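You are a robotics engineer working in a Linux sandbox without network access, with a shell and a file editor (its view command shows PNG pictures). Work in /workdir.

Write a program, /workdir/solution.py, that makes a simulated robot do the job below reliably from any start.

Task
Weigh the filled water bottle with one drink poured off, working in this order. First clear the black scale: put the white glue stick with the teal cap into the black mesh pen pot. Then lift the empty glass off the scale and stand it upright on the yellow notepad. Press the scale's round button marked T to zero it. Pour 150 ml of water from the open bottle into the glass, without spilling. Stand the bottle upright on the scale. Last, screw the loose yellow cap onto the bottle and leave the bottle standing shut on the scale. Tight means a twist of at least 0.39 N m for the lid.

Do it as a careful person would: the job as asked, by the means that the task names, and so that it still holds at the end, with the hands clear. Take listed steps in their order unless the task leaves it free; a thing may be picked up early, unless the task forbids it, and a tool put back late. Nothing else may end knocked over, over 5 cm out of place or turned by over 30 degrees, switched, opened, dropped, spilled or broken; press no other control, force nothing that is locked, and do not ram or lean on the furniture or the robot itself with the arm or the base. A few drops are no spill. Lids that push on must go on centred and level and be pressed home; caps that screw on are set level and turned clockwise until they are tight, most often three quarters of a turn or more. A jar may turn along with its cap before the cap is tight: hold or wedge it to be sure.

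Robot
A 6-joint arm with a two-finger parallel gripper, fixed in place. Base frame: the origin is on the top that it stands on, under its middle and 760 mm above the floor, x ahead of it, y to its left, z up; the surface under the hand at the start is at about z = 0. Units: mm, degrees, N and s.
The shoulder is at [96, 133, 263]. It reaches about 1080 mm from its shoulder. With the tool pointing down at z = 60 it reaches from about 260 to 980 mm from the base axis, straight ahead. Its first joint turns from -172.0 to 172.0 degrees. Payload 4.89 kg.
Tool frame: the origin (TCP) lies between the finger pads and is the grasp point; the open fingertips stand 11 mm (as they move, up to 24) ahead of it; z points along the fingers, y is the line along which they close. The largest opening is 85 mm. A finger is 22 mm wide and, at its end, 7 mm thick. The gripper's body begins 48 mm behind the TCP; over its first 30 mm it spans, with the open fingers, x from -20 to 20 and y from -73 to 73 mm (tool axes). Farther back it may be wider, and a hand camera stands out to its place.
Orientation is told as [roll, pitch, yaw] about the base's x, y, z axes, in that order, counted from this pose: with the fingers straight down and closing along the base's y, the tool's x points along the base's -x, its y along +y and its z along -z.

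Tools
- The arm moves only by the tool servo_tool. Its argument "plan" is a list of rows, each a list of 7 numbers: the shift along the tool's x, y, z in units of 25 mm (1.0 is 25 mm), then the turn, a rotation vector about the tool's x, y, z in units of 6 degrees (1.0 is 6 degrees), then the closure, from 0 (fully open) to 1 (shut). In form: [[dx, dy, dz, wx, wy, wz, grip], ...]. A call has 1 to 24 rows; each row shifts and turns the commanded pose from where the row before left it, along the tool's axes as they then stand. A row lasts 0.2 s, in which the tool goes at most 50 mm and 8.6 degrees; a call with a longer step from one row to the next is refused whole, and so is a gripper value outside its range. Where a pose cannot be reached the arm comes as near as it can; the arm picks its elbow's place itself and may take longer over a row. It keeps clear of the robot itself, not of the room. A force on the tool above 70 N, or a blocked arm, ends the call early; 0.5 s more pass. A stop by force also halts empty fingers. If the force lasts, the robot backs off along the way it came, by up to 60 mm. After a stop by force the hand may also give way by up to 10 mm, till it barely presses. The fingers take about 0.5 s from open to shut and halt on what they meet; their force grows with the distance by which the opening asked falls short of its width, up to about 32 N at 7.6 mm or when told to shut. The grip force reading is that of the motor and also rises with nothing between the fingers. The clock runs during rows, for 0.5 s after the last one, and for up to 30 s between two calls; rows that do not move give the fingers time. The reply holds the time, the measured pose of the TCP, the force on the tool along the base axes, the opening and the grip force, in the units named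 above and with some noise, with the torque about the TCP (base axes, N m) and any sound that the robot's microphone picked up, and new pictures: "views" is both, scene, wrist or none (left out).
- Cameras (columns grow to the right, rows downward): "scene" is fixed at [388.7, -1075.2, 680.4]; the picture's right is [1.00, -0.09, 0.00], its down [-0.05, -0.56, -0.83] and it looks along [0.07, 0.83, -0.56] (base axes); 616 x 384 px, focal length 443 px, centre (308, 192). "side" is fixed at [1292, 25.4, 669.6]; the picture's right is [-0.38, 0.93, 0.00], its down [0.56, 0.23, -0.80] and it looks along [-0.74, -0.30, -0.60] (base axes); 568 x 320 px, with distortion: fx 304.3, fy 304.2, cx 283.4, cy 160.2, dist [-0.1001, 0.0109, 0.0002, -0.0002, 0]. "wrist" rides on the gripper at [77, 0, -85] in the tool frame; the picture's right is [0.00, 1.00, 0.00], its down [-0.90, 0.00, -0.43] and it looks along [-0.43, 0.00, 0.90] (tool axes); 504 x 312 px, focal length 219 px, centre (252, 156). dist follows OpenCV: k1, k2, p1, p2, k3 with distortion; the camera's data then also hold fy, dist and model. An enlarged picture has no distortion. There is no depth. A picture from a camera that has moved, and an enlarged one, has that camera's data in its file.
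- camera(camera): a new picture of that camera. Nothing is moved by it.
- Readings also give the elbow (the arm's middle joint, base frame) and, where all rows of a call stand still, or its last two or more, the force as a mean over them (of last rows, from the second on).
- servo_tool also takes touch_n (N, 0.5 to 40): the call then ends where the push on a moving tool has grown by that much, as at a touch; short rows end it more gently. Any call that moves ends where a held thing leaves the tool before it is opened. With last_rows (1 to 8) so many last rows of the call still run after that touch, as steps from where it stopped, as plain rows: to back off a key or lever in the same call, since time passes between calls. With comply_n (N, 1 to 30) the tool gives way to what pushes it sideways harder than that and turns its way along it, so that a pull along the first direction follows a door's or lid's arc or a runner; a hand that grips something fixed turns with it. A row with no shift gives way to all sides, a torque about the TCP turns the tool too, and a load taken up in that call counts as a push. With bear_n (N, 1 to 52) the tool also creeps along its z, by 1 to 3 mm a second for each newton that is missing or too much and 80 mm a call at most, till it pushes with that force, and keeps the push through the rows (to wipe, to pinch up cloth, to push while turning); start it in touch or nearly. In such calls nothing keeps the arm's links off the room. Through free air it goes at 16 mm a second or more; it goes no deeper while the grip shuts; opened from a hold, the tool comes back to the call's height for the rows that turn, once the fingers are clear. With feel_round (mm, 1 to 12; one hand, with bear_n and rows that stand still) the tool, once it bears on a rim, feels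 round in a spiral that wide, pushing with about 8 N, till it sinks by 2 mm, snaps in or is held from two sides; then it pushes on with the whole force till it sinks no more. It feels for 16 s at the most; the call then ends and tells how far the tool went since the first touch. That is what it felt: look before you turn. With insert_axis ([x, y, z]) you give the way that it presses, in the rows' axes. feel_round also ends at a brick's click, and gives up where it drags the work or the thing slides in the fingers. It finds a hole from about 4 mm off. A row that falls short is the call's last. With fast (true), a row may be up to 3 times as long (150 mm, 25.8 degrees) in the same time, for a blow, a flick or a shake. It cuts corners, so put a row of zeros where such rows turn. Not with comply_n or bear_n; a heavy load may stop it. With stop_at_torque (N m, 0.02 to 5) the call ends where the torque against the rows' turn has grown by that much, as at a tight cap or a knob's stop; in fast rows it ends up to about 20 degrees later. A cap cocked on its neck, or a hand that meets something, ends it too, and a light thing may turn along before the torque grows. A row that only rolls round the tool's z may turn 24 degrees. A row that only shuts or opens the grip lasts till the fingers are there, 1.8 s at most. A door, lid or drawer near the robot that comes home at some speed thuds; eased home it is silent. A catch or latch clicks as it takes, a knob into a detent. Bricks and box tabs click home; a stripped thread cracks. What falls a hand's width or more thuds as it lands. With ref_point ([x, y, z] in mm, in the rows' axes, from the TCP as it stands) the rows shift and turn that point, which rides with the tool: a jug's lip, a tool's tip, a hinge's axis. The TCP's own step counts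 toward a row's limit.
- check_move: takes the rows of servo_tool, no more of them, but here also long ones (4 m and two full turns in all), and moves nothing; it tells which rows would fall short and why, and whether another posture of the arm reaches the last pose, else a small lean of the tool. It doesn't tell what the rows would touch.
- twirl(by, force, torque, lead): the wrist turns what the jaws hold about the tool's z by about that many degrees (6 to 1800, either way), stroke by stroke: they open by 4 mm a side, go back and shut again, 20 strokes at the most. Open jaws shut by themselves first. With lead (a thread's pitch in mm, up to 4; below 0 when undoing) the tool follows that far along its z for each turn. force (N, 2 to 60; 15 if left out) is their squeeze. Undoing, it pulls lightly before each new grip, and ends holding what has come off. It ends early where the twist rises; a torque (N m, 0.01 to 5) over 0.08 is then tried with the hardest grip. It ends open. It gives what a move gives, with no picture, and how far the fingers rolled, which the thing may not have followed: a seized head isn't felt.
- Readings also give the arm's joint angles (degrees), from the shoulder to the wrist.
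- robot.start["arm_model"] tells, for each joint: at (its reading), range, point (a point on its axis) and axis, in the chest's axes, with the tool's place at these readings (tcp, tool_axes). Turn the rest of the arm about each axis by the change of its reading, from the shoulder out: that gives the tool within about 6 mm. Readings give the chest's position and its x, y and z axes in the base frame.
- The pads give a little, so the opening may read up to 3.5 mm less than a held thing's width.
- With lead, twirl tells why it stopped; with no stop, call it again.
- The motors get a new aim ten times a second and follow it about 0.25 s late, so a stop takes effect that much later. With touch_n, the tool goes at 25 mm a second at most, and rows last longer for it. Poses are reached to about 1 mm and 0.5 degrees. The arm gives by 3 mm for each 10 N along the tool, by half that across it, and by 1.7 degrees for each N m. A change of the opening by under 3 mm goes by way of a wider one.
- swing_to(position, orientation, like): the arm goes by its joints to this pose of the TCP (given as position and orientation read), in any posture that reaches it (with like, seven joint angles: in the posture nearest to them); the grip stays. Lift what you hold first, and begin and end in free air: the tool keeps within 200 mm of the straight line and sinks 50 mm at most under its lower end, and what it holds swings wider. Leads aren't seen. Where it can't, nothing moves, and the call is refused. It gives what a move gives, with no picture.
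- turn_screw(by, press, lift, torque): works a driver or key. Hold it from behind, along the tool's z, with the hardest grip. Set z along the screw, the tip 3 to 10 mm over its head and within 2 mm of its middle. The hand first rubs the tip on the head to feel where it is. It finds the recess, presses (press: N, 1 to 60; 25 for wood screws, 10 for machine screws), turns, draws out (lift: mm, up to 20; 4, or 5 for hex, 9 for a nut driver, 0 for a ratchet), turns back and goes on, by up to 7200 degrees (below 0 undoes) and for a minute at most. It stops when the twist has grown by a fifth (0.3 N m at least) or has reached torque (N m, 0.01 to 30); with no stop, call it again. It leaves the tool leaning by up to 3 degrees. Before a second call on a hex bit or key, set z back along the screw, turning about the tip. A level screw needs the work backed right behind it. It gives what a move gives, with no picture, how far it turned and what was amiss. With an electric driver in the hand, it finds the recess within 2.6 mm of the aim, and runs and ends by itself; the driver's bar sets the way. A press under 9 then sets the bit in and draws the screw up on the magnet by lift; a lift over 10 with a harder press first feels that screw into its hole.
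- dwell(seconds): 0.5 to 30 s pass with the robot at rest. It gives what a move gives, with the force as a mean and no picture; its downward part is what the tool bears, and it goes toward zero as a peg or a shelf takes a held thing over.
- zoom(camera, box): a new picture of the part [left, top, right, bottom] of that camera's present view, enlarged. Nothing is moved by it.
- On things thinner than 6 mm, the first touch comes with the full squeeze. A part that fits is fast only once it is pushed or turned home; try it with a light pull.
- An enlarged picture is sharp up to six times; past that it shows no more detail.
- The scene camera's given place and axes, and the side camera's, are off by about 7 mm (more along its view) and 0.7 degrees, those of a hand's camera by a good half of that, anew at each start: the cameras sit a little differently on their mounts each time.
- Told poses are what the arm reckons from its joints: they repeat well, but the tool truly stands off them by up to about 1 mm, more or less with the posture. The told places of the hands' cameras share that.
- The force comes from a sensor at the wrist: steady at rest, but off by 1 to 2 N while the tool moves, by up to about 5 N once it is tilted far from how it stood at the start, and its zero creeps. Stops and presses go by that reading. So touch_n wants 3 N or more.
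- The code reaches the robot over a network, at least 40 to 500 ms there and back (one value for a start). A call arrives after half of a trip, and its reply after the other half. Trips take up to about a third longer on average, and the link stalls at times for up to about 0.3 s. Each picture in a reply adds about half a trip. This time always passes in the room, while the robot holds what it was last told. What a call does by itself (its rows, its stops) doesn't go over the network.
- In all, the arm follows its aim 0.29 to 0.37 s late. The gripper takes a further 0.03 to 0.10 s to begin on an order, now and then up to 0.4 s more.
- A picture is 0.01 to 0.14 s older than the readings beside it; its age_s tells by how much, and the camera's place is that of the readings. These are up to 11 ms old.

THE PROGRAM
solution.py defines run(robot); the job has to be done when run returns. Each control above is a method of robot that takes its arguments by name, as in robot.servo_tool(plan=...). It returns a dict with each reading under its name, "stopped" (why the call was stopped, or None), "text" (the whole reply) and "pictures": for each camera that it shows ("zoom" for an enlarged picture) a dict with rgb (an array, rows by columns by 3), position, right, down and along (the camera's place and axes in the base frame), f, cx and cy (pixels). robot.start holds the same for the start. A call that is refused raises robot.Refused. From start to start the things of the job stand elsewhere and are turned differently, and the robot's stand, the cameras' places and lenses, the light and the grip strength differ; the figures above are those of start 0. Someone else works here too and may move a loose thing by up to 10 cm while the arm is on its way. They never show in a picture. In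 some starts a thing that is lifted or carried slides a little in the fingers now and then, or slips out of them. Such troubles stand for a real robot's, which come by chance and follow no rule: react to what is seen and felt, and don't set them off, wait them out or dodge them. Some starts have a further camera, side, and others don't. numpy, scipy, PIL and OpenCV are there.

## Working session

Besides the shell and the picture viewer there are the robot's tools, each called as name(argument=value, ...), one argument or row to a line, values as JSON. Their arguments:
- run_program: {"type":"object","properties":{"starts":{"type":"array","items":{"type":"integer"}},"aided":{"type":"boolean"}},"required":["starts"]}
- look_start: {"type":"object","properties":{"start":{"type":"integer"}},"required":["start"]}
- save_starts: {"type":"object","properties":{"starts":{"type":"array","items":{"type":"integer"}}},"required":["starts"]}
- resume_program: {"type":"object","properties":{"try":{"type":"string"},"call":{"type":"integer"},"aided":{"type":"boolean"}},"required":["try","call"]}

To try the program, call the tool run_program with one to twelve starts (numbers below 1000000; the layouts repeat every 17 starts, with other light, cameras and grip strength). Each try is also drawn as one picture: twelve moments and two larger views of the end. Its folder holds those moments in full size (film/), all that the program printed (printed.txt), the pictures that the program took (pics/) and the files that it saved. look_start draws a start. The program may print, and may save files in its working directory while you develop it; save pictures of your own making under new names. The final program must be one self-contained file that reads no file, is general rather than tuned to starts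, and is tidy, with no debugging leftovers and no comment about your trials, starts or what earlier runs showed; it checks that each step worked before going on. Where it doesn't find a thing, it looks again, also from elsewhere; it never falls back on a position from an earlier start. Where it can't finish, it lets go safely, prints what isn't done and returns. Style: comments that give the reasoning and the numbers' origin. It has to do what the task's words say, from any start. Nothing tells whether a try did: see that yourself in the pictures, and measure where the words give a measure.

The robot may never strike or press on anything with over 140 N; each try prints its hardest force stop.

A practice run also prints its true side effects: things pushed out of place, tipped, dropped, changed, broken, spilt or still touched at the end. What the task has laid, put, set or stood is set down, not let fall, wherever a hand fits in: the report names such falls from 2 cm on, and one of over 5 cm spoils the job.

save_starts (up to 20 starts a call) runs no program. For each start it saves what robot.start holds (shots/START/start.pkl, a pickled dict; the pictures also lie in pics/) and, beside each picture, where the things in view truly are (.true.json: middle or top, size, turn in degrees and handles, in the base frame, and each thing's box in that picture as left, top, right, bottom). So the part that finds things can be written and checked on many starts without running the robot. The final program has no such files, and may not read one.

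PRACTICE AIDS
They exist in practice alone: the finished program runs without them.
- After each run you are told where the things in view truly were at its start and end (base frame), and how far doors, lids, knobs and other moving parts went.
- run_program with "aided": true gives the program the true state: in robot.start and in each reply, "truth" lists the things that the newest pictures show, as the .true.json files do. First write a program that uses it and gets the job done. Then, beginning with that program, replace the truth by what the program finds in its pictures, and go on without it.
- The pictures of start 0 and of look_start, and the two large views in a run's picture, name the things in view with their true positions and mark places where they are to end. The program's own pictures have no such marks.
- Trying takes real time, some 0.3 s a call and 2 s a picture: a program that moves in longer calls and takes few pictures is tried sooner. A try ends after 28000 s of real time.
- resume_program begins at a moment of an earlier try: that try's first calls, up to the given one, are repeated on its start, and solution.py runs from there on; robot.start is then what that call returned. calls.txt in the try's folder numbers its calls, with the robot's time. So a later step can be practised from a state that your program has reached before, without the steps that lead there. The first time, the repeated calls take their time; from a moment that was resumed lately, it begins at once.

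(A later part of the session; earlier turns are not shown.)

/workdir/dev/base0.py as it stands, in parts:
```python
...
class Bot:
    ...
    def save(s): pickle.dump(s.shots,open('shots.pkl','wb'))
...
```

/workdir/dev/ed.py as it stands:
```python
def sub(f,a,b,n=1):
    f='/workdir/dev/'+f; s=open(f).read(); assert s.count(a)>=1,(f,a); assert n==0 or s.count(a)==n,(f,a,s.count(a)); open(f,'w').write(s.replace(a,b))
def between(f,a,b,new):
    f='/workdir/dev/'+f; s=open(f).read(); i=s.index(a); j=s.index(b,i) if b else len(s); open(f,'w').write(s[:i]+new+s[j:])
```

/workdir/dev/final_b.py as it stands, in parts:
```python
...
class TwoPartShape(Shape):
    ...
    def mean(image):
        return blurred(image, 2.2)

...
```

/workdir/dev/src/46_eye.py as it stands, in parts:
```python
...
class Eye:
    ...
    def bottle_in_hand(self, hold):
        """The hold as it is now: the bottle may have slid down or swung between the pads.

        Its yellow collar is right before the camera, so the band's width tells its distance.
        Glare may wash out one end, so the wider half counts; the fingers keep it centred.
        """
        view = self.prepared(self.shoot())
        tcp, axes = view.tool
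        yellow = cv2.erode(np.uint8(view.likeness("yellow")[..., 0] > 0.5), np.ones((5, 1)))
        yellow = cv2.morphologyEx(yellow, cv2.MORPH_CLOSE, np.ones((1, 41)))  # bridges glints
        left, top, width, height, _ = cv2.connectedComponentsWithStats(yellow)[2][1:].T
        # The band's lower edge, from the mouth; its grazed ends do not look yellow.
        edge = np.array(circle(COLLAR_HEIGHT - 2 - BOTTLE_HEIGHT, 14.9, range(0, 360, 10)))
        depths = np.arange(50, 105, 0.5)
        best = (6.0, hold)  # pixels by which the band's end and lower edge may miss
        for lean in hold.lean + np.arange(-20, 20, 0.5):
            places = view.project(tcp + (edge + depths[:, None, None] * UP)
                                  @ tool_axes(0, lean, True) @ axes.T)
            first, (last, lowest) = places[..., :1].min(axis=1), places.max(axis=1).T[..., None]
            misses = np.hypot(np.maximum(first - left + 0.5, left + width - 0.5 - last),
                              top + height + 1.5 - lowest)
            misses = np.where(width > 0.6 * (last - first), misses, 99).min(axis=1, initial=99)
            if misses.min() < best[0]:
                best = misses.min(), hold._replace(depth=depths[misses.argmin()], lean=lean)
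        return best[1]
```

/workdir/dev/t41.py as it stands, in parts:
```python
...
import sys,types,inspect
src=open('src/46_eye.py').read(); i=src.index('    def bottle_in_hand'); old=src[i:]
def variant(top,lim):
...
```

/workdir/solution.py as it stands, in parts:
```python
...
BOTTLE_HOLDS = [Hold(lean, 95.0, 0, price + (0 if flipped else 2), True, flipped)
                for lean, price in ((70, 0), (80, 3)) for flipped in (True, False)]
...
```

```bash
cd /workdir/dev; cp -r src src_old9; python3 - <<'EOF'
from ed import *
sub('src/46_eye.py','''        depths = np.arange(50, 105, 0.5)
''','''        # It cannot climb in the fingers, however much yellow things behind it widen the band.
        depths = np.arange(50, BOTTLE_HOLDS[0].depth + 3.5, 0.5)
''')
EOF
./build.sh final; python3 lint.py; awk 'length>100' ../solution.py; cp ../solution.py final_c.py; cat src/40_views.py src/42_shapes.py src/44_stereo.py
```

```text
1999 ../solution.py
unused run
unused local cap_load hold
# --------------------------------------------------------------------------
# Pictures. All come from the wrist camera, which can be brought close to things.
# --------------------------------------------------------------------------

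def log_colours(rgb):
    """Lightness, yellowness and greenness as logarithms, so that shade shifts only the first.

    Greenness is counted from the line between wood and grey, along which glare moves a colour.
    """
    red, green, blue = np.log(rgb + 8).transpose(2, 0, 1)
    yellow = (red + green) / 2 - blue
    return np.dstack([(red + green + blue) / 3, yellow, green - red + 0.36 * yellow])


# Colours as boxes (lowest, highest) of log_colours, counted from the desk's wood, which takes out
# the light's strength and cast. Plain grey then lies at a yellowness of -0.7.
COLOURS = {"black": ((-9, -9, -9), (-0.5, -0.35, 0.15)),
           "dark": ((-9, -9, -9), (-0.55, 9, 9)),
           "teal": ((-9, -9, 0.25), (9, -0.75, 9)),
           "pale yellow": ((-0.15, -0.5, 0.06), (9, -0.05, 0.26)),
           "yellow": ((-9, 0.0, 0.08), (9, 9, 9))}
COLOUR_SOFTNESS = np.array([0.3, 0.2, 0.06])
FAINT_EDGE = 0.025  # an edge's strength that the cameras' grain and the wood's figure also reach


def blurred(image, pixels):
    return cv2.GaussianBlur(image, (0, 0), pixels)


def sample(image, places):
    """The image's values at an array (rows, columns, 2) of pixel places; zero outside it."""
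    return cv2.remap(image, places.astype(np.float32), None, cv2.INTER_LINEAR)


def finger_parts(opening):
    """Corners (tool axes) of the blocks that enclose each finger's pad and the links behind it."""
    tip, half = fingertip(opening), opening / 2
    pad = list(itertools.product((-12, 12), (half - 1, half + 13), (tip + 1, tip - 38)))
    links = [(x, y, z) for x in (-20, 20) for y, z in
             ((half - 3, tip - 40), (half + 18, tip - 36), (half / 2 + 56, tip - 60), (0, -62))]
    return [np.multiply(part, (1, side, 1)) for part in (pad, links) for side in (-1, 1)]


class View:
    """A picture with the pose of the tool that took it, prepared for matching shapes."""

    def __init__(self, picture, tool):
        self.rgb, self.tool = picture["rgb"], tool
        self.f, self.middle = picture["f"], np.array([picture["cx"], picture["cy"]]) - 0.5
        self.colours = log_colours(blurred(np.float32(self.rgb), 0.7))
        self.free = np.ones(self.rgb.shape[:2], np.float32)  # 0 where hand or load hide the room
        self.position = self.axes = self.wood = None
        self.maps = {}

    def mount(self, pose):
        """Place the camera, given its pose in the tool frame."""
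        self.position, self.axes = self.tool[0] + self.tool[1] @ pose[0], self.tool[1] @ pose[1]

    def hide(self, parts):
        """Blank what lies behind blocks that ride on the tool, each given by its corners."""
        for part in parts:
            corners = self.project(self.tool[0] + part @ self.tool[1].T).astype(np.int32)
            cv2.fillConvexPoly(self.free, cv2.convexHull(corners), 0.0)

    def project(self, points):
        """Pixel places of points; those behind the camera land far outside the picture."""
        local = (points - self.position) @ self.axes
        depth = local[..., 2:]
        places = self.middle + self.f * local[..., :2] / np.maximum(depth, 5)
        return np.where(depth > 5, places, -9000)

    def edges(self, blur):
        """Per pixel the edge's direction as a doubled angle, of length near 1 where it is clear.

        Doubling makes dark-to-light edges, light-to-dark edges and thin lines all count alike.
        The strength levels off, so that a faint rim weighs nearly as much as a bright glint.
        """
        if blur not in self.maps:
            smooth = blurred(self.colours * np.float32([1, 0.8, 1.2]), 0.6 * blur)
            down, right = np.gradient(smooth * blur, axis=(0, 1))
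            cos, sin, energy = [blurred(part.sum(axis=2), 0.7 * blur) for part in (
                right ** 2 - down ** 2, 2 * right * down, right ** 2 + down ** 2)]
            scale = self.free / (0.5 * energy + blurred(energy, 2.5 * blur) + FAINT_EDGE ** 2)
            self.maps[blur] = np.dstack([cos * scale, sin * scale, self.free])
        return self.maps[blur]

    def likeness(self, colour):
        """Per pixel, from 0 to 1, how well it fits one of COLOURS."""
        if colour not in self.maps:
            low, high = COLOURS[colour]
            inside = np.minimum(self.colours - self.wood - low, high - (self.colours - self.wood))
            fits = np.clip(0.5 + inside / COLOUR_SOFTNESS, 0, 1).min(axis=2)
            self.maps[colour] = np.dstack([fits * self.free, self.free]).astype(np.float32)
        return self.maps[colour]


# --------------------------------------------------------------------------
# Finding things by laying their known shapes over the pictures
# --------------------------------------------------------------------------

# A mark is a point on a thing, in polar form about its upright axis:
# (height, radius, angle, swing, flare, its edge's direction outward, round and up, weight).
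# On a round thing angles count from the camera's side, and `swing` adds that share of the angle
# at which the outline lies. This angle depends on `flare`, the wall's widening per mm of height.

def ring(height, radius, weight=1.0, count=20):
    return [(height, radius, 2 * math.pi * i / count, 0, 0, 0, 1, 0, weight / count)
            for i in range(count)]


def near_arc(height, radius, weight=1.0, count=10):
    return [(height, radius, 0, swing, 0, 0, 1, 0, weight / count)
            for swing in np.linspace(-0.9, 0.9, count)]


def walls(low, high, weight=1.0, count=6):
    """Both outlines between two (height, radius) levels."""
    flare = (high[1] - low[1]) / (high[0] - low[0])
    return [(height, radius, 0, swing, flare, flare, 0, 1, weight / 2 / count)
            for height, radius in np.linspace(low, high, count) for swing in (-1, 1)]


def line(start, end, weight=1.0, count=8):
    dx, dy, dz = np.subtract(end, start) / math.dist(start, end)
    return [(z, math.hypot(x, y), a, 0, 0, dx * math.cos(a) + dy * math.sin(a),
             dy * math.cos(a) - dx * math.sin(a), dz, weight / count)
            for x, y, z in np.linspace(start, end, count) for a in [math.atan2(y, x)]]


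def frame(middle, size, height, corner, weight=1.0, count=8):
    """The sides of a level rectangle, less `corner` mm at each end."""
    (x, y), (a, b), marks = middle, np.divide(size, 2), []
    for s in (-1, 1):
        marks += line((x - a + corner, y + s * b, height), (x + a - corner, y + s * b, height),
                      weight / 4, count)
        marks += line((x + s * a, y - b + corner, height), (x + s * a, y + b - corner, height),
                      weight / 4, count)
    return marks


def spots(points, weight=1.0):
    """Marks for a colour; with a negative weight, the colour should be absent there."""
    return [(z, math.hypot(x, y), math.atan2(y, x), 0, 0, 0, 0, 0, weight / len(points))
            for x, y, z in points]


def circle(height, radius, angles=range(0, 360, 45)):
    return [radius * heading(angle) + height * UP for angle in angles]


def grid(xs, ys, height):
    return [(x, y, height) for x in xs for y in ys]


class Shape:
    """The edges and coloured spots by which a thing is known.

    `grain` is the size in mm of the finest detail that matters: pictures are blurred to it.
    `enough` is the least fit that is believed, about two thirds of a clear sighting's.
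    `focus` is the (height, half width) to be enlarged. A shape that is not round has `turns`,
    the bearings worth trying.
    """

    def __init__(self, edges, colours=None, grain=1.0, enough=0.0, focus=None, turns=None):
        self.edges = np.array(edges, float)
        self.colours = {name: np.array(marks, float) for name, marks in (colours or {}).items()}
        self.grain, self.enough, self.focus, self.turns = grain, enough, focus, turns

    def place(self, marks, view, feet, axes):
        """Points and directions of the marks for an array of poses, and their weights."""
        height, radius, angle, swing, flare, outward, around, up, weight = marks.T
        angle, weight = np.tile(angle, (len(feet), 1)), np.tile(weight, (len(feet), 1))
        if self.turns is None:
            x, y, z = np.einsum("ni,nij->jn", view.position - feet, axes)[:, :, None]
            share = (radius + flare * (z - height)) / (np.hypot(x, y) + 1e-6)
            outline = np.arccos(np.clip(share, -1, 1))
            angle += np.arctan2(y, x) + swing * outline
            weight *= np.where(swing == 0, 1, np.minimum(outline, 1))  # from above no wall shows
        cos, sin, into_base = np.cos(angle), np.sin(angle), axes.transpose(0, 2, 1)
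        points = np.dstack([radius * cos, radius * sin, height + 0 * cos])
        ways = np.dstack([outward * cos - around * sin, outward * sin + around * cos, up + 0 * cos])
        return feet[:, None] + points @ into_base, ways @ into_base, weight

    def edge_fit(self, views, feet, axes, grain):
        """For each pose, near 1 if the pictures have edges all along the shape's, 0 by chance."""
        total, seen = 0, 0.25 * self.edges[:, -1].sum()  # little in view is little evidence
        for view in views:
            points, ways, weight = self.place(self.edges, view, feet, axes)
            places = view.project(points)
            du, dv = np.moveaxis(view.project(points + 0.1 * ways) - places, -1, 0)
            pixels = grain * view.f / np.linalg.norm(np.nan_to_num(points[0, 0]) - view.position)
            found = sample(view.edges(min(max(round(pixels), 1), 5)), places)
            along = found[..., 0] * (dv ** 2 - du ** 2) - found[..., 1] * 2 * du * dv
            total += (weight * along / (du ** 2 + dv ** 2 + 1e-12)).sum(axis=1)
            seen += (weight * found[..., 2]).sum(axis=1)
        return total / seen

    def colour_fit(self, views, feet, axes):
        """For each pose, up to 1 if the colours are where they belong and nowhere else."""
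        total, seen = np.zeros(len(feet)), 0.25
        for view, (colour, marks) in itertools.product(views, self.colours.items()):
            points, _, weight = self.place(marks, view, feet, axes)
            found = sample(view.likeness(colour), view.project(points))
            total += (weight * found[..., 0]).sum(axis=1)
            seen += (np.maximum(weight, 0) * found[..., 1]).sum(axis=1)
        return total / seen

    def best_pose(self, views, poses, ranges, steps):
        """The point of a lattice over `ranges` whose poses(points) fits best, and the belief in it.

        Colours sift the lattice first, since they are cheap and change slowly. The few best
        places are then climbed, with the pictures blurred less and less. A belief of 1 will do.
        """
        def fit(points, grain):
            feet, axes = poses(points)
            return np.nan_to_num(self.edge_fit(views, feet, axes, grain)
                                 + 0.5 * self.colour_fit(views, feet, axes))

        def in_parts(function, points):
            return np.concatenate([function(points[i:i + 4000])
                                   for i in range(0, len(points), 4000)])

        steps, peaks = np.array(steps, float), []
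        points = np.stack(np.meshgrid(*[np.arange(low, high + 1e-3, step or 1) for (low, high), step
                                        in zip(ranges, steps)]), axis=-1).reshape(-1, len(steps))
        if self.colours and len(points) > 2000:
            sifted = in_parts(lambda p: self.colour_fit(views, *poses(p)), points)
            points = points[np.argsort(-sifted)[:2000]]
        fits = in_parts(lambda p: fit(p, steps[0] / 1.5), points)
        for _ in range(4):
            start = points[np.argmax(fits)]
            fits[(np.abs(points - start) <= 3 * steps).all(axis=1)] = -9
            near, _ = climb(lambda p: fit(p, 2 * self.grain), start, steps / 2, 2)
            peaks.append(climb(lambda p: fit(p, self.grain), near, steps / 4, 5))
        point, best = max(peaks, key=lambda peak: peak[1])
        return point, best / self.enough


class TwoPartShape(Shape):
    """A faint shape whose parts must both fit, since a straight edge may pass for either one."""

    def __init__(self, one, other, **options):
        super().__init__(one, **options)
        self.other = Shape(other)

    def edge_fit(self, *arguments):
        fits = super().edge_fit(*arguments), self.other.edge_fit(*arguments)
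        return np.sqrt(np.maximum(fits, 0).prod(axis=0))


def climb(fit, start, steps, rounds):
    """Maximise fit(array of points) over a shrinking lattice round the best point so far."""
    lattice = np.array(list(itertools.product(*[(0, -s, s) if s else (0,) for s in steps])))
    for size in np.repeat(0.6 ** np.arange(rounds), 2):
        points = start + size * lattice
        fits = fit(points)
        start = points[np.argmax(fits)]
    return start, fits.max()


# Here an upright cap shows its lit top, and an upturned one the shade of its inner wall.
CAP_FAR_SIDE = circle(CAP_HEIGHT, 8, range(140, 221, 20))

SHAPES = {
    "scale": Shape(
        frame((0, 0), SCALE_SIZE, SCALE_HEIGHT, 20)
        + frame(DISPLAY, DISPLAY_SIZE, SCALE_HEIGHT, 3, 0.5, 4),
        {"black": spots(grid((-70, 70), (-45, 20, 80), SCALE_HEIGHT))
         + spots(grid((-100, 100), (-70, 70), 0) + grid((-50, 50), (-125, 125), 0), -1)
         + spots(grid((-25, 25), (-94, -78), SCALE_HEIGHT), -0.3)},
        grain=2.0, enough=0.8, focus=(SCALE_HEIGHT, 150), turns=360),
    "pad": Shape(
        frame((0, 0), PAD_SIZE, PAD_HEIGHT, 4),
        {"pale yellow": spots(grid((-43, 43), (-54, 0, 54), PAD_HEIGHT))
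         + spots(grid((-63, 63), (-40, 40), 0) + grid((-30, 30), (-75, 75), 0), -1)},
        grain=1.6, enough=0.65, focus=(PAD_HEIGHT, 100), turns=180),
    "pot": Shape(
        ring(POT_HEIGHT - 2, POT_RADIUS, 1, 24) + ring(POT_FLOOR, POT_RADIUS, 0.6)
        + walls((10, POT_RADIUS), (90, POT_RADIUS), 0.4),
        {"black": spots(circle(POT_FLOOR, 27)) + spots(circle(0, 52, range(-100, 101, 50)), -0.5)},
        grain=1.6, enough=0.65, focus=(55, 80)),
    "bottle": Shape(
        near_arc(COLLAR_HEIGHT - 1.9, COLLAR_RADIUS, 0.5) + near_arc(COLLAR_HEIGHT + 1.9, 15.2, 0.5)
        + ring(BOTTLE_HEIGHT - 0.5, 12.2, 0.5) + walls((12, 31.7), (128, 31.7), 0.8, 8)
        + walls((146, 27.5), (182, 14.6), 0.5),
        {"yellow": spots(circle(COLLAR_HEIGHT, COLLAR_RADIUS, range(-80, 81, 20)))
         + spots([(0, 0, BOTTLE_HEIGHT), (22, 0, 160), (12, 20, 190), (12, -20, 190)], -1)},
        grain=0.8, enough=0.38, focus=(COLLAR_HEIGHT, 45)),
    "glass": Shape(
        ring(GLASS_HEIGHT, 38.5, 1, 32) + near_arc(2, 35.7, 0.3) + walls((6, 36), (80, 39.3), 0.5),
        grain=1.2, enough=0.33, focus=(60, 75)),
    "stick": Shape(
        ring(94.5, STICK_RADIUS, 0.6, 12) + near_arc(STICK_HEIGHT - STICK_CAP, STICK_RADIUS, 0.3, 6)
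        + near_arc(0.5, STICK_RADIUS, 0.3, 6) + walls((5, STICK_RADIUS), (90, STICK_RADIUS)),
        {"teal": spots(grid([11], (-4, 4), 66) + grid([11], (-4, 4), 88) + grid([6], (-4, 4), 95))
         + spots(circle(STICK_HEIGHT, 22, (-100, 100)) + [(12, 0, 15)], -1)},
        grain=0.8, enough=0.62, focus=(55, 65)),
    "cap": Shape(
        ring(11, 15.2) + near_arc(0, CAP_RADIUS, 0.5) + ring(12.5, 10.3, 0.4, 12),
        {"yellow": spots(circle(CAP_HEIGHT, 12) + grid([15], (-5, 5), 6))
         + spots(circle(5, 26), -1), "dark": spots(CAP_FAR_SIDE, -0.6)},
        grain=0.5, enough=0.5, focus=(8, 35)),
}

# The other tilts in which a thing may come to rest after a fall. On its side, the glass shows both
# faces of its thick base far better than its rim. On its edge, the cap looks nearly the same from
# either side. Upside down it shows its open end and its pale liner.
FALLEN = {
    "stick": {90: SHAPES["stick"]},
    "glass": {90: TwoPartShape(ring(1.5, 35) + ring(9, 34) + ring(GLASS_HEIGHT, 39, 0.5),
                               walls((12, 36.3), (84, 39.6), count=8), grain=1.2, enough=0.28)},
    "cap": {90: Shape(near_arc(0.5, CAP_RADIUS) + near_arc(12, 15.6)
                      + walls((2, CAP_RADIUS), (11, CAP_RADIUS), 0.7, 3),
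                      {"yellow": spots(circle(4, 16, range(-60, 61, 30))
                                       + circle(9, 16, range(-60, 61, 30)))
                       + spots(circle(6.5, 24, (-90, 90)) + [(16, 0, -14), (16, 0, 27)], -1)},
                      grain=0.5, enough=0.8),
            180: Shape(ring(12.5, 15.4) + ring(12.5, 13.8) + near_arc(1.5, 15, 0.4)
                       + ring(2, 9.9, 0.7, 12),
                       {"yellow": spots(circle(CAP_HEIGHT, 15) + grid([15], (-5, 5), 6))
                        + spots(circle(5, 26), -1) + spots(grid((-5, -1), (-4, 4), 2), -0.5),
                        "dark": spots(CAP_FAR_SIDE, 0.6)},
                       grain=0.5, enough=0.5)},
}

# The glass's rim, and the far edge of the water under it. That edge is seen through the open
# mouth, so no glass bends the line of sight.
RIM = Shape(ring(GLASS_HEIGHT, 38.5, 1, 48), grain=0.9, enough=0.33)
WATER = Shape([(0, 35.3, angle, 0, 0, 0, 1, 0, 1 / 24)
               for angle in np.radians(np.linspace(125, 235, 24))], grain=0.6, enough=0.33)

# The pads of the open fingers, in tool axes: both long edges and both ends of the light side
# that faces the camera, and the tip and far edge of the gripping face.
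FINGERS = Shape([mark for s in (-1, 1) for mark in
                 line((11, 49.4 * s, 6), (11, 49.7 * s, -24))
                 + line((11, 44.1 * s, 6), (11, 44.2 * s, -24))
                 + line((11, 44.8 * s, -25.8), (11, 48.3 * s, -25.8), 0.7)
                 + line((10.4, 43.5 * s, 9.7), (10.4, 48.5 * s, 9.7), 0.4)
                 + line((6, 42.4 * s, 10.5), (-6, 42.4 * s, 10.5), 0.7)
                 + line((-11, 43.1 * s, 5), (-11, 43.0 * s, -22))],
                grain=0.5, enough=0.45, turns=0)


# --------------------------------------------------------------------------
# Obstacles, by stereo from pictures taken side by side
# --------------------------------------------------------------------------

def surface_points(view, others):
    """Points on whatever `view` shows, found by sweeping a plane from 170 mm to infinity.

    A pixel counts where all the other views agree with it at one depth and at no other.
    """
    def lens(v):
        return np.array([[v.f, 0, v.middle[0]], [0, v.f, v.middle[1]], [0, 0, 1]])

    def mean(image):
        return blurred(image, 2.2)

    baseline = max(np.linalg.norm(other.position - view.position) for other in others)
    nearness = np.arange(1 / 170, -1e-4, -0.7 / (view.f * baseline))  # 1 / depth, 0.7 px apart
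    rays, own = np.linalg.inv(lens(view)), blurred(view.colours[..., 0], 0.6)
    own_mean = mean(own)
    own_spread = mean(own * own) - own_mean ** 2 + 0.008 ** 2  # the last term is the grain's
    match = np.full((len(nearness), *own.shape), 100, np.uint8)  # in per cent
    for other in others:
        image = np.dstack([blurred(other.colours[..., 0], 0.6), other.free])
        spin, shift = other.axes.T @ view.axes, other.axes.T @ (view.position - other.position)
        for layer, near in zip(match, nearness):
            grey, free = cv2.split(cv2.warpPerspective(
                image, lens(other) @ (spin + np.outer(shift, near * UP)) @ rays, own.shape[::-1],
                flags=cv2.INTER_LINEAR | cv2.WARP_INVERSE_MAP))
            grey_mean = mean(grey)
            alike = (2 * (mean(grey * own) - grey_mean * own_mean)
                     / (own_spread + mean(grey * grey) - grey_mean ** 2))
            np.minimum(layer, np.uint8(100 * np.clip(alike, 0, 1) * (mean(free) > 0.98)), out=layer)
    best, top = match.argmax(axis=0), match.max(axis=0)
    for offset in range(-5, 6):
        np.put_along_axis(match, np.clip(best + offset, 0, len(match) - 1)[None], 0, axis=0)
    down, across = np.gradient(own)
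    sure = ((top >= 60) & (top - match.max(axis=0) > 15) & (mean(view.free) > 0.98)
            & (mean(across ** 2) > 0.2 * mean(down ** 2))  # an edge along the baseline has no depth
            & (nearness[best] > 1 / 1100))                 # farther than the arm reaches
    layers = np.where(sure, best, -99).astype(np.int16)
    cv2.filterSpeckles(layers, -99, 40, 1)  # chance matches come in specks; real edges are long
    rows, columns = np.nonzero(layers >= 0)
    local = np.c_[columns, rows, np.ones(len(rows))] @ rays.T / nearness[best[rows, columns], None]
    return view.position + local @ view.axes.T


def clutter_points(rows, room):
    """Points on what stands on the desk besides the job's things, from rows of views."""
    clouds = []
    for left, middle, right in [row[i:i + 3] for row in rows for i in range(len(row) - 2)]:
        points = surface_points(middle, (left, right))
        # The scale's gloss and what stands on it throw false points all round it.
        by_scale = np.linalg.norm(points - room.on_scale((0, 0), 30), axis=1) < 165
        points = points[(points[:, 2] > 35) & ~by_scale & (room.gaps(points, 0, ()) > 35)]
        cells, counts = np.unique(np.round(points / 10), axis=0, return_counts=True)
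        clouds.append(10 * cells[counts >= 2])
    # Other false points do not come back in a second sweep.
    kept = np.vstack([cloud[cKDTree(np.vstack(clouds[:i] + clouds[i + 1:])).query(cloud)[0] < 25]
                      for i, cloud in enumerate(clouds)])
    # Tall things were seen from afar and in part only, so they are made 20 mm wider.
    tall = kept[kept[:, 2] > 150]
    return np.vstack([kept] + [tall + 20 * heading(angle) for angle in range(0, 360, 60)])
```

run_program(
  starts=[228,229,230,231,232,233],
)

```text
start 228: the program ran to its end; ended at 411 s after 188 calls; force stops 0; side effects: none; picture: runs/041_start228/film.png
truly, at the start (base frame, mm): glue stick middle [683.0, -389.0, 67.0], turned -39.0 degrees; empty pen pot middle [924.0, -375.0, 49.0], turned -180.0 degrees; tumbler middle [610.0, -379.0, 64.0], turned 83.0 degrees; small notepad middle [875.0, -135.0, 4.0], turned 3.0 degrees; kitchen scale tare button middle [705.0, -451.0, 19.0], slid to -0.0 (shut 0.0, open 2.0); water bottle middle [360.0, -368.0, 107.0], turned 141.0 degrees; kitchen scale pan top [650.0, -347.0, 18.0], turned 0.0 degrees; well done stamp middle [460.0, -190.0, 35.0], turned 14.0 degrees; thank you stamp middle [465.0, -120.0, 35.0], turned -27.0 degrees; lid of the green ink pad middle [350.0, -165.0, 10.0], turned -3.0 degrees; green ink pad middle [348.0, -165.0, 6.0], turned -3.0 degrees; kitchen scale middle [650.0, -365.0, 9.0], turned 0.0 degrees; lid middle [280.0, -340.0, 7.0], turned 0.0 degrees; purple flower stamp middle [421.0, -8.0, 26.0], turned 75.0 degrees; lid of the red ink pad middle [230.0, -160.0, 10.0], turned 4.0 degrees; blue moon stamp middle [369.0, 8.0, 26.0], turned 50.0 degrees
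truly, at the end (base frame, mm): glue stick middle [925.0, -376.0, 53.0], turned -59.0 degrees; empty pen pot middle [924.0, -375.0, 49.0], turned -179.0 degrees; tumbler middle [877.0, -146.0, 54.0], turned 134.0 degrees; small notepad middle [875.0, -135.0, 4.0], turned 3.0 degrees; kitchen scale tare button middle [705.0, -451.0, 19.0], slid to -0.0 (shut 0.0, open 2.0); water bottle middle [651.0, -348.0, 125.0], turned 129.0 degrees; kitchen scale pan top [650.0, -347.0, 18.0], turned 0.0 degrees; lid middle [651.0, -348.0, 228.0], turned 129.0 degrees; kitchen scale middle [650.0, -365.0, 9.0], turned 0.0 degrees; well done stamp middle [460.0, -190.0, 35.0], turned 14.0 degrees
truly, parts that move: kitchen scale tare button slides from 0 (shut) to 2 (open) mm: -0 at the start, -0 to 1.5 on the way, -0 at the end; spray bottle trigger turns from 0 (shut) to 20 (open) degrees: -0 at the start, -0 to -0 on the way, -0 at the end; desk lamp switch slides from 0 (shut) to 2 (open) mm: -0 at the start, -0 to -0 on the way, -0 at the end
All done.

start 229: the program ran to its end; ended at 366 s after 193 calls; force stops 0; side effects: none; picture: runs/041_start229/film.png
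truly, at the start (base frame, mm): glue stick middle [671.0, -422.0, 67.0], turned -78.0 degrees; empty pen pot middle [821.0, -384.0, 49.0], turned -142.0 degrees; tumbler middle [629.0, -328.0, 64.0], turned 118.0 degrees; small notepad middle [976.0, -337.0, 4.0], turned 79.0 degrees; kitchen scale tare button middle [705.0, -451.0, 19.0], slid to -0.0 (shut 0.0, open 2.0); water bottle middle [508.0, -466.0, 107.0], turned 18.0 degrees; kitchen scale pan top [650.0, -347.0, 18.0], turned 0.0 degrees; lid middle [280.0, -340.0, 7.0], turned 0.0 degrees; lid of the red ink pad middle [230.0, -160.0, 10.0], turned 4.0 degrees; red ink pad middle [228.0, -160.0, 6.0], turned 4.0 degrees
truly, at the end (base frame, mm): glue stick middle [821.0, -383.0, 53.0], turned -68.0 degrees; empty pen pot middle [821.0, -384.0, 49.0], turned -142.0 degrees; tumbler middle [986.0, -340.0, 54.0], turned 128.0 degrees; small notepad middle [976.0, -337.0, 4.0], turned 79.0 degrees; kitchen scale tare button middle [705.0, -451.0, 19.0], slid to -0.0 (shut 0.0, open 2.0); water bottle middle [650.0, -348.0, 125.0], turned 12.0 degrees; kitchen scale pan top [650.0, -347.0, 18.0], turned 0.0 degrees; lid middle [650.0, -348.0, 228.0], turned 127.0 degrees; kitchen scale middle [650.0, -365.0, 9.0], turned 0.0 degrees; well done stamp middle [460.0, -190.0, 35.0], turned 14.0 degrees
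truly, parts that move: kitchen scale tare button slides from 0 (shut) to 2 (open) mm: -0 at the start, -0 to 1.6 on the way, -0 at the end; spray bottle trigger turns from 0 (shut) to 20 (open) degrees: -0 at the start, -0 to -0 on the way, -0 at the end; desk lamp switch slides from 0 (shut) to 2 (open) mm: -0 at the start, -0 to -0 on the way, -0 at the end
All done.

start 230: the program ran to its end; ended at 409 s after 200 calls; force stops 0; side effects: none; picture: runs/041_start230/film.png
truly, at the start (base frame, mm): glue stick middle [646.0, -350.0, 67.0], turned 53.0 degrees; empty pen pot middle [1051.0, -310.0, 49.0], turned 160.0 degrees; tumbler middle [562.0, -259.0, 64.0], turned -137.0 degrees; small notepad middle [825.0, -85.0, 4.0], turned 3.0 degrees; kitchen scale tare button middle [655.0, -401.0, 19.0], slid to -0.0 (shut 0.0, open 2.0); water bottle middle [437.0, -253.0, 107.0], turned -139.0 degrees; kitchen scale pan top [600.0, -297.0, 18.0], turned 0.0 degrees; purple flower stamp middle [371.0, 42.0, 26.0], turned 75.0 degrees; blue moon stamp middle [319.0, 58.0, 26.0], turned 50.0 degrees; pen middle [650.0, 160.0, 5.0], turned 4.0 degrees; marker pen middle [650.0, 215.0, 9.0], turned -3.0 degrees; stamp tray middle [320.0, 50.0, 9.0], turned 0.0 degrees; pencil middle [640.0, 280.0, 4.0], turned 2.0 degrees; eraser middle [270.0, 250.0, 6.0], turned 20.0 degrees; orange sun stamp middle [267.0, 42.0, 26.0], turned 25.0 degrees; thank you stamp middle [415.0, -70.0, 35.0], turned -27.0 degrees
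truly, at the end (base frame, mm): glue stick middle [1044.0, -311.0, 53.0], turned 23.0 degrees; empty pen pot middle [1051.0, -311.0, 49.0], turned 160.0 degrees; tumbler middle [825.0, -95.0, 54.0], turned -147.0 degrees; small notepad middle [825.0, -85.0, 4.0], turned 3.0 degrees; kitchen scale tare button middle [655.0, -401.0, 19.0], slid to -0.0 (shut 0.0, open 2.0); water bottle middle [599.0, -299.0, 125.0], turned 168.0 degrees; kitchen scale pan top [600.0, -297.0, 18.0], turned 0.0 degrees; lid middle [599.0, -299.0, 228.0], turned 134.0 degrees; kitchen scale middle [600.0, -315.0, 9.0], turned 0.0 degrees; well done stamp middle [410.0, -140.0, 35.0], turned 14.0 degrees
truly, parts that move: kitchen scale tare button slides from 0 (shut) to 2 (open) mm: -0 at the start, -0 to 1.5 on the way, -0 at the end; spray bottle trigger turns from 0 (shut) to 20 (open) degrees: -0 at the start, -0 to -0 on the way, -0 at the end; desk lamp switch slides from 0 (shut) to 2 (open) mm: -0 at the start, -0 to -0 on the way, -0 at the end
All done.

start 231: the program ran to its end; ended at 364 s after 188 calls; force stops 0; side effects: none; picture: runs/041_start231/film.png
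truly, at the start (base frame, mm): glue stick middle [596.0, -241.0, 67.0], turned -121.0 degrees; empty pen pot middle [747.0, -290.0, 49.0], turned 90.0 degrees; tumbler middle [552.0, -358.0, 64.0], turned 107.0 degrees; small notepad middle [825.0, -85.0, 4.0], turned 3.0 degrees; kitchen scale tare button middle [655.0, -401.0, 19.0], slid to -0.0 (shut 0.0, open 2.0); water bottle middle [316.0, -243.0, 107.0], turned 49.0 degrees; kitchen scale pan top [600.0, -297.0, 18.0], turned 0.0 degrees; lid middle [230.0, -290.0, 7.0], turned 0.0 degrees; well done stamp middle [410.0, -140.0, 35.0], turned 14.0 degrees; lid of the green ink pad middle [300.0, -115.0, 10.0], turned -3.0 degrees; green ink pad middle [298.0, -115.0, 6.0], turned -3.0 degrees
truly, at the end (base frame, mm): glue stick middle [746.0, -289.0, 53.0], turned -111.0 degrees; empty pen pot middle [747.0, -290.0, 49.0], turned 90.0 degrees; tumbler middle [827.0, -96.0, 54.0], turned 137.0 degrees; small notepad middle [825.0, -85.0, 4.0], turned 3.0 degrees; kitchen scale tare button middle [655.0, -401.0, 19.0], slid to -0.0 (shut 0.0, open 2.0); water bottle middle [601.0, -298.0, 125.0], turned 16.0 degrees; kitchen scale pan top [600.0, -297.0, 18.0], turned 0.0 degrees; lid middle [601.0, -298.0, 228.0], turned 168.0 degrees; kitchen scale middle [600.0, -315.0, 9.0], turned 0.0 degrees; well done stamp middle [410.0, -140.0, 35.0], turned 14.0 degrees
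truly, parts that move: kitchen scale tare button slides from 0 (shut) to 2 (open) mm: -0 at the start, -0 to 1.5 on the way, -0 at the end; desk lamp switch slides from 0 (shut) to 2 (open) mm: -0 at the start, -0 to -0 on the way, -0 at the end
All done.

start 232: the program ran to its end; ended at 374 s after 191 calls; force stops 0; side effects: none; picture: runs/041_start232/film.png
truly, at the start (base frame, mm): glue stick middle [696.0, -330.0, 67.0], turned -82.0 degrees; empty pen pot middle [814.0, -432.0, 49.0], turned 85.0 degrees; tumbler middle [619.0, -396.0, 64.0], turned 103.0 degrees; small notepad middle [886.0, -305.0, 4.0], turned -93.0 degrees; kitchen scale tare button middle [705.0, -451.0, 19.0], slid to -0.0 (shut 0.0, open 2.0); water bottle middle [364.0, -435.0, 107.0], turned 139.0 degrees; kitchen scale pan top [650.0, -347.0, 18.0], turned 0.0 degrees; purple flower stamp middle [421.0, -8.0, 26.0], turned 75.0 degrees; thank you stamp middle [465.0, -120.0, 35.0], turned -27.0 degrees; cover of the purple stamp middle [421.0, -8.0, 7.0], turned 75.0 degrees; blue moon stamp middle [369.0, 8.0, 26.0], turned 50.0 degrees; cover of the blue stamp middle [369.0, 8.0, 7.0], turned 50.0 degrees; pen middle [700.0, 110.0, 5.0], turned 4.0 degrees; blank sheet middle [675.0, -85.0, 0.0], its own corners [[570.0, -233.0, 0.0], [780.0, -234.0, 0.0], [780.0, 63.0, 0.0], [570.0, 63.0, 0.0]], 100% lying open; stamp tray middle [370.0, 0.0, 9.0], turned 0.0 degrees; well done stamp middle [460.0, -190.0, 35.0], turned 14.0 degrees
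truly, at the end (base frame, mm): glue stick middle [812.0, -431.0, 53.0], turned -121.0 degrees; empty pen pot middle [814.0, -432.0, 49.0], turned 85.0 degrees; tumbler middle [876.0, -304.0, 54.0], turned 123.0 degrees; small notepad middle [886.0, -305.0, 4.0], turned -93.0 degrees; kitchen scale tare button middle [705.0, -451.0, 19.0], slid to -0.0 (shut 0.0, open 2.0); water bottle middle [649.0, -348.0, 125.0], turned 115.0 degrees; kitchen scale pan top [650.0, -347.0, 18.0], turned 0.0 degrees; lid middle [649.0, -348.0, 228.0], turned 138.0 degrees; kitchen scale middle [650.0, -365.0, 9.0], turned 0.0 degrees; well done stamp middle [460.0, -190.0, 35.0], turned 14.0 degrees
truly, parts that move: kitchen scale tare button slides from 0 (shut) to 2 (open) mm: -0 at the start, -0 to 1.6 on the way, -0 at the end; spray bottle trigger turns from 0 (shut) to 20 (open) degrees: -0 at the start, -0 to -0 on the way, -0 at the end; desk lamp switch slides from 0 (shut) to 2 (open) mm: -0 at the start, -0 to -0 on the way, -0 at the end
All done.

start 233: the program ran to its end; ended at 406 s after 189 calls; force stops 0; side effects: none; picture: runs/041_start233/film.png
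truly, at the start (base frame, mm): glue stick middle [699.0, -387.0, 67.0], turned 37.0 degrees; empty pen pot middle [901.0, -438.0, 49.0], turned 16.0 degrees; tumbler middle [608.0, -382.0, 64.0], turned 152.0 degrees; small notepad middle [875.0, -135.0, 4.0], turned 3.0 degrees; kitchen scale tare button middle [705.0, -451.0, 19.0], slid to -0.0 (shut 0.0, open 2.0); water bottle middle [394.0, -463.0, 107.0], turned 140.0 degrees; kitchen scale pan top [650.0, -347.0, 18.0], turned 0.0 degrees; well done stamp middle [460.0, -190.0, 35.0], turned 14.0 degrees; thank you stamp middle [465.0, -120.0, 35.0], turned -27.0 degrees; blank sheet middle [675.0, -85.0, 0.0], its own corners [[570.0, -233.0, 0.0], [780.0, -234.0, 0.0], [780.0, 63.0, 0.0], [570.0, 63.0, 0.0]], 100% lying open; kitchen scale middle [650.0, -365.0, 9.0], turned 0.0 degrees; lid of the green ink pad middle [350.0, -165.0, 10.0], turned -3.0 degrees; purple flower stamp middle [421.0, -8.0, 26.0], turned 75.0 degrees; green ink pad middle [348.0, -165.0, 6.0], turned -3.0 degrees
truly, at the end (base frame, mm): glue stick middle [900.0, -436.0, 53.0], turned 17.0 degrees; empty pen pot middle [901.0, -438.0, 49.0], turned 16.0 degrees; tumbler middle [877.0, -145.0, 54.0], turned -177.0 degrees; small notepad middle [875.0, -135.0, 4.0], turned 3.0 degrees; kitchen scale tare button middle [705.0, -451.0, 19.0], slid to -0.0 (shut 0.0, open 2.0); water bottle middle [650.0, -348.0, 125.0], turned 127.0 degrees; kitchen scale pan top [650.0, -347.0, 18.0], turned 0.0 degrees; lid middle [650.0, -348.0, 228.0], turned 138.0 degrees; kitchen scale middle [650.0, -365.0, 9.0], turned 0.0 degrees; well done stamp middle [460.0, -190.0, 35.0], turned 14.0 degrees
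truly, parts that move: kitchen scale tare button slides from 0 (shut) to 2 (open) mm: -0 at the start, -0 to 1.5 on the way, -0 at the end; spray bottle trigger turns from 0 (shut) to 20 (open) degrees: -0 at the start, -0 to -0 on the way, -0 at the end; desk lamp switch slides from 0 (shut) to 2 (open) mm: -0 at the start, -0 to -0 on the way, -0 at the end
All done.
```

```bash
cd /workdir/runs/041_start228; ls . film; ls pics | tail -12; python3 -c "
from PIL import Image; import glob
for f in sorted(glob.glob('film/*'))+['film.png']: print(f, Image.open(f).size if f.endswith(('png','jpg')) else '')"
```

```text
.:
calls.txt
film
film.png
pics
printed.txt
solution.py

film:
00_0s.png
01_18s.png
02_43s.png
03_87s.png
04_104s.png
05_131s.png
06_158s.png
07_200s.png
08_238s.png
09_286s.png
10_360s.png
11_411s.png
179_wrist.json
179_wrist.png
180_zoom.json
180_zoom.png
195_wrist.json
195_wrist.png
196_zoom.json
196_zoom.png
222_wrist.json
222_wrist.png
223_zoom.json
223_zoom.png
film/00_0s.png (640, 400)
film/01_18s.png (640, 400)
film/02_43s.png (640, 400)
film/03_87s.png (640, 400)
film/04_104s.png (640, 400)
film/05_131s.png (640, 400)
film/06_158s.png (640, 400)
film/07_200s.png (640, 400)
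film/08_238s.png (640, 400)
film/09_286s.png (640, 400)
film/10_360s.png (640, 400)
film/11_411s.png (640, 400)
film.png (1280, 1000)
```

View /workdir/runs/041_start228/film.png

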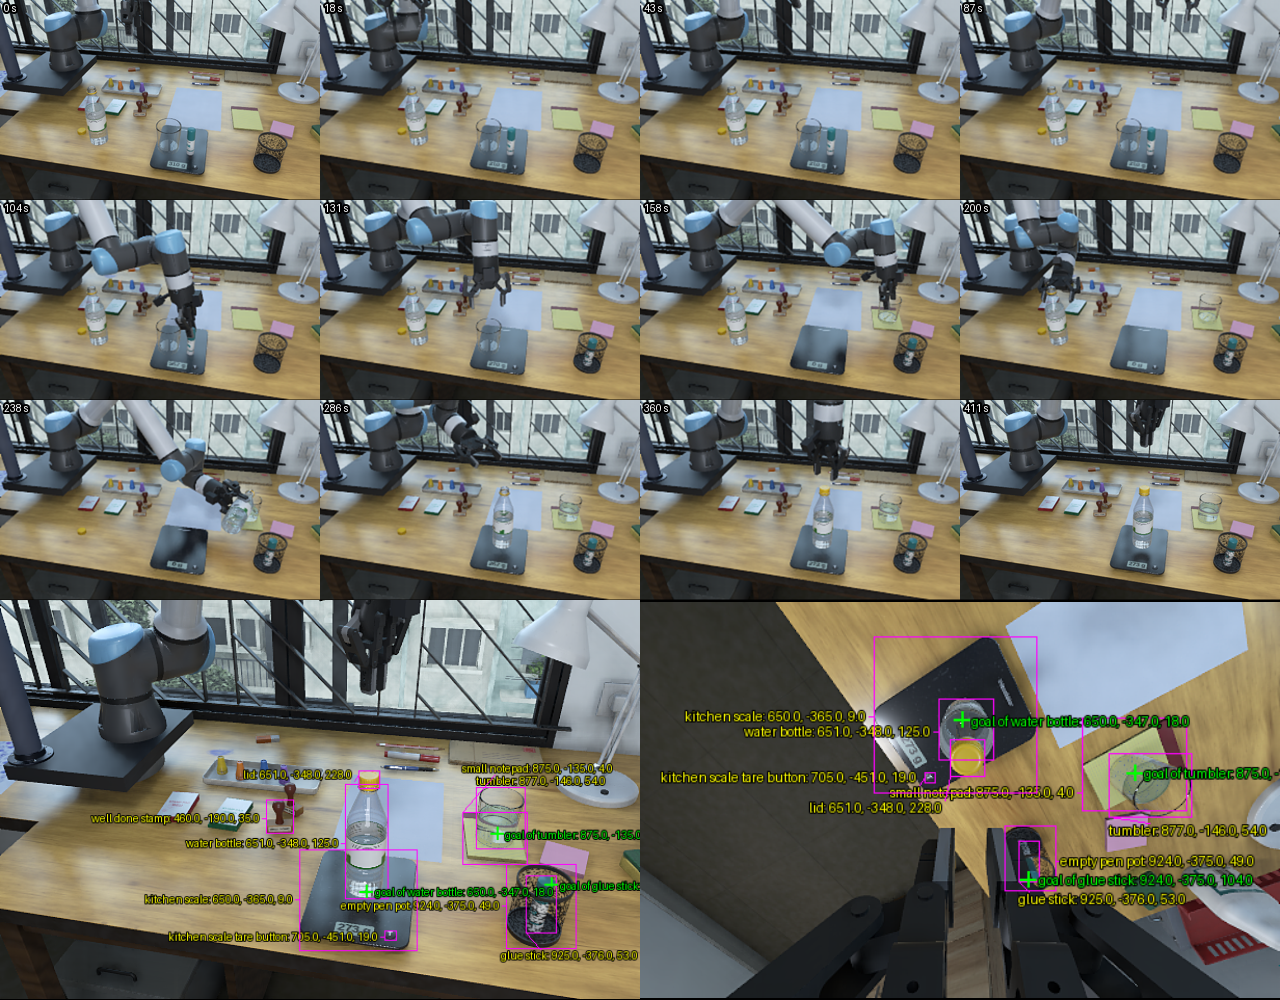

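```bash
cd /workdir/dev; cat > disp2.py <<'EOF'
import sys,glob,os
from PIL import Image, ImageDraw
runs=sys.argv[1:]
W,H=400,240
out=Image.new('RGB',(W*3,H*((len(runs)+2)//3)))
for i,r in enumerate(runs):
    im=Image.open(sorted(glob.glob(r+'/film/*.png'))[-1]).convert('RGB')
    c=im.crop((300,305,400,365)).resize((W,H),Image.LANCZOS)
    ImageDraw.Draw(c).text((4,4),os.path.basename(r),fill=(255,0,0))
    out.paste(c,(W*(i%3),H*(i//3)))
out.save('/workdir/v/m.png')
EOF
python3 disp2.py ../runs/041*; cat ../runs/041*/printed.txt
```

```text
All done.
All done.
All done.
All done.
All done.
All done.
```

View /workdir/v/m.png

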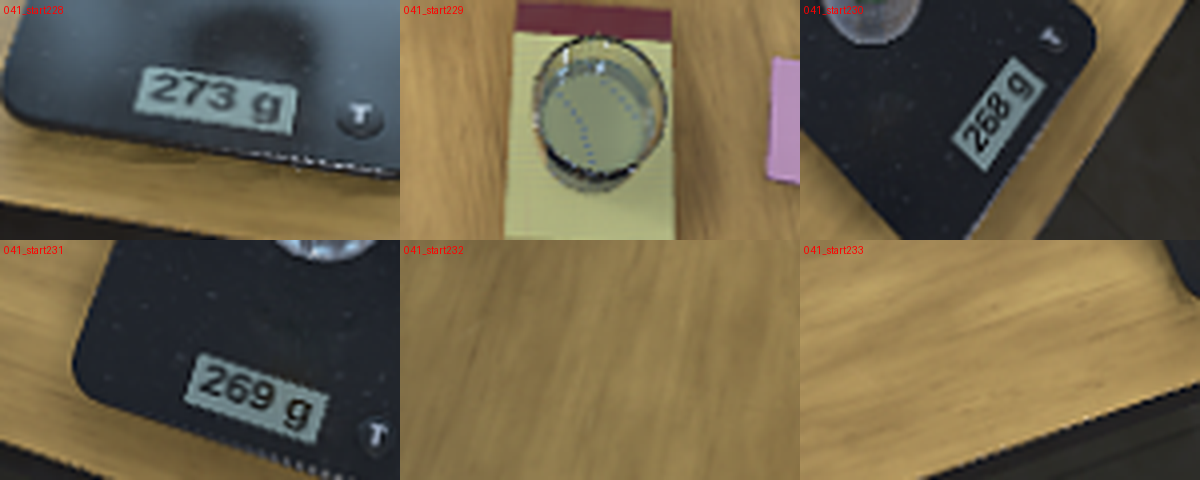

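```bash
cd /workdir/dev; cat ../runs/041_start228/pics/222_wrist.json; cat > disp2.py <<'EOF'
import sys,glob,os,json,numpy as np,cv2
from PIL import Image, ImageDraw
runs=sys.argv[1:]
W,H=640,400
out=Image.new('RGB',(W*2,H*((len(runs)+1)//2)))
for i,r in enumerate(runs):
    im=Image.open(sorted(glob.glob(r+'/film/*.png'))[-1]).convert('RGB')
    ImageDraw.Draw(im).text((4,4),os.path.basename(r),fill=(255,0,0))
    out.paste(im,(W*(i%2),H*(i//2)))
out.save('/workdir/v/m.png')
EOF
python3 disp2.py ../runs/041_start229 ../runs/041_start232 ../runs/041_start233
```

```text
{"position": [584.7, -309.7, 373.6], "right": [0.5052, 0.863, -0.0025], "down": [0.7789, -0.4547, 0.4319], "along": [0.3716, -0.2201, -0.902], "f": 218.9, "cx": 252.0, "cy": 156.0, "age_s": 0.038}
```

View /workdir/v/m.png

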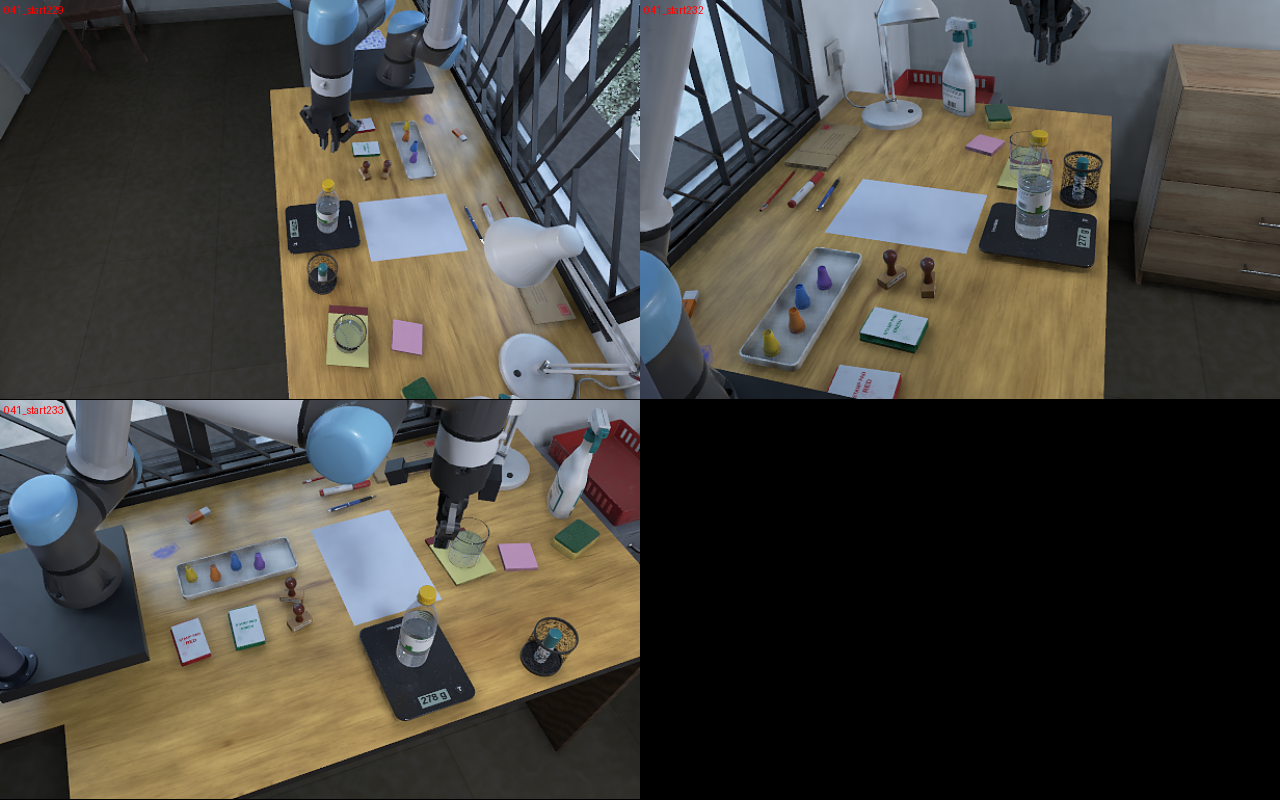

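```bash
cd /workdir/dev; cat > disp2.py <<'EOF'
import sys,glob,os,json,numpy as np,cv2
from PIL import Image, ImageDraw
runs=sys.argv[1:]
W,H=300,300
out=Image.new('RGB',(W*4,H*((len(runs)+3)//4)))
for i,r in enumerate(runs):
    im=Image.open(sorted(glob.glob(r+'/film/*.png'))[-1]).convert('RGB'); a=np.float32(im)
    R,G,B=a.transpose(2,0,1)
    m=np.uint8((G-R>8)&(G-R<45)&(abs(G-B)<16)&(G>90))
    m=cv2.morphologyEx(m,cv2.MORPH_CLOSE,np.ones((3,3)))
    n,lab,st,cen=cv2.connectedComponentsWithStats(m); best=(-1,None)
    for k in range(1,n):
        if not 60<st[k,4]<1500: continue
        mk=np.uint8(lab==k); ringm=cv2.dilate(mk,np.ones((9,9)))>cv2.dilate(mk,np.ones((5,5)))
        sc=(a[ringm].max(axis=1)<95).mean()*min(st[k,4],150)
        if sc>best[0]: best=sc,cen[k]
    x,y=best[1]
    c=im.crop((int(x-25),int(y-25),int(x+25),int(y+25))).resize((W,H),Image.LANCZOS)
    ImageDraw.Draw(c).text((4,4),os.path.basename(r),fill=(255,0,0))
    out.paste(c,(W*(i%4),H*(i//4)))
out.save('/workdir/v/m.png')
EOF
python3 disp2.py ../runs/041*; for r in ../runs/041*; do echo $r; tail -3 $r/calls.txt | cut -c1-150; done
```

```text
../runs/041_start228
186 407.2 s camera
187 407.8 s zoom
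188 410.9 s servo_tool
../runs/041_start229
191 363.5 s camera
192 363.7 s zoom
193 366.4 s servo_tool
../runs/041_start230
198 406.2 s camera
199 406.5 s zoom
200 409.2 s servo_tool
../runs/041_start231
186 360.6 s camera
187 360.9 s zoom
188 363.6 s servo_tool
../runs/041_start232
189 371.3 s camera
190 371.6 s zoom
191 374.4 s servo_tool
../runs/041_start233
187 402.5 s camera
188 403.1 s zoom
189 406.2 s servo_tool
```

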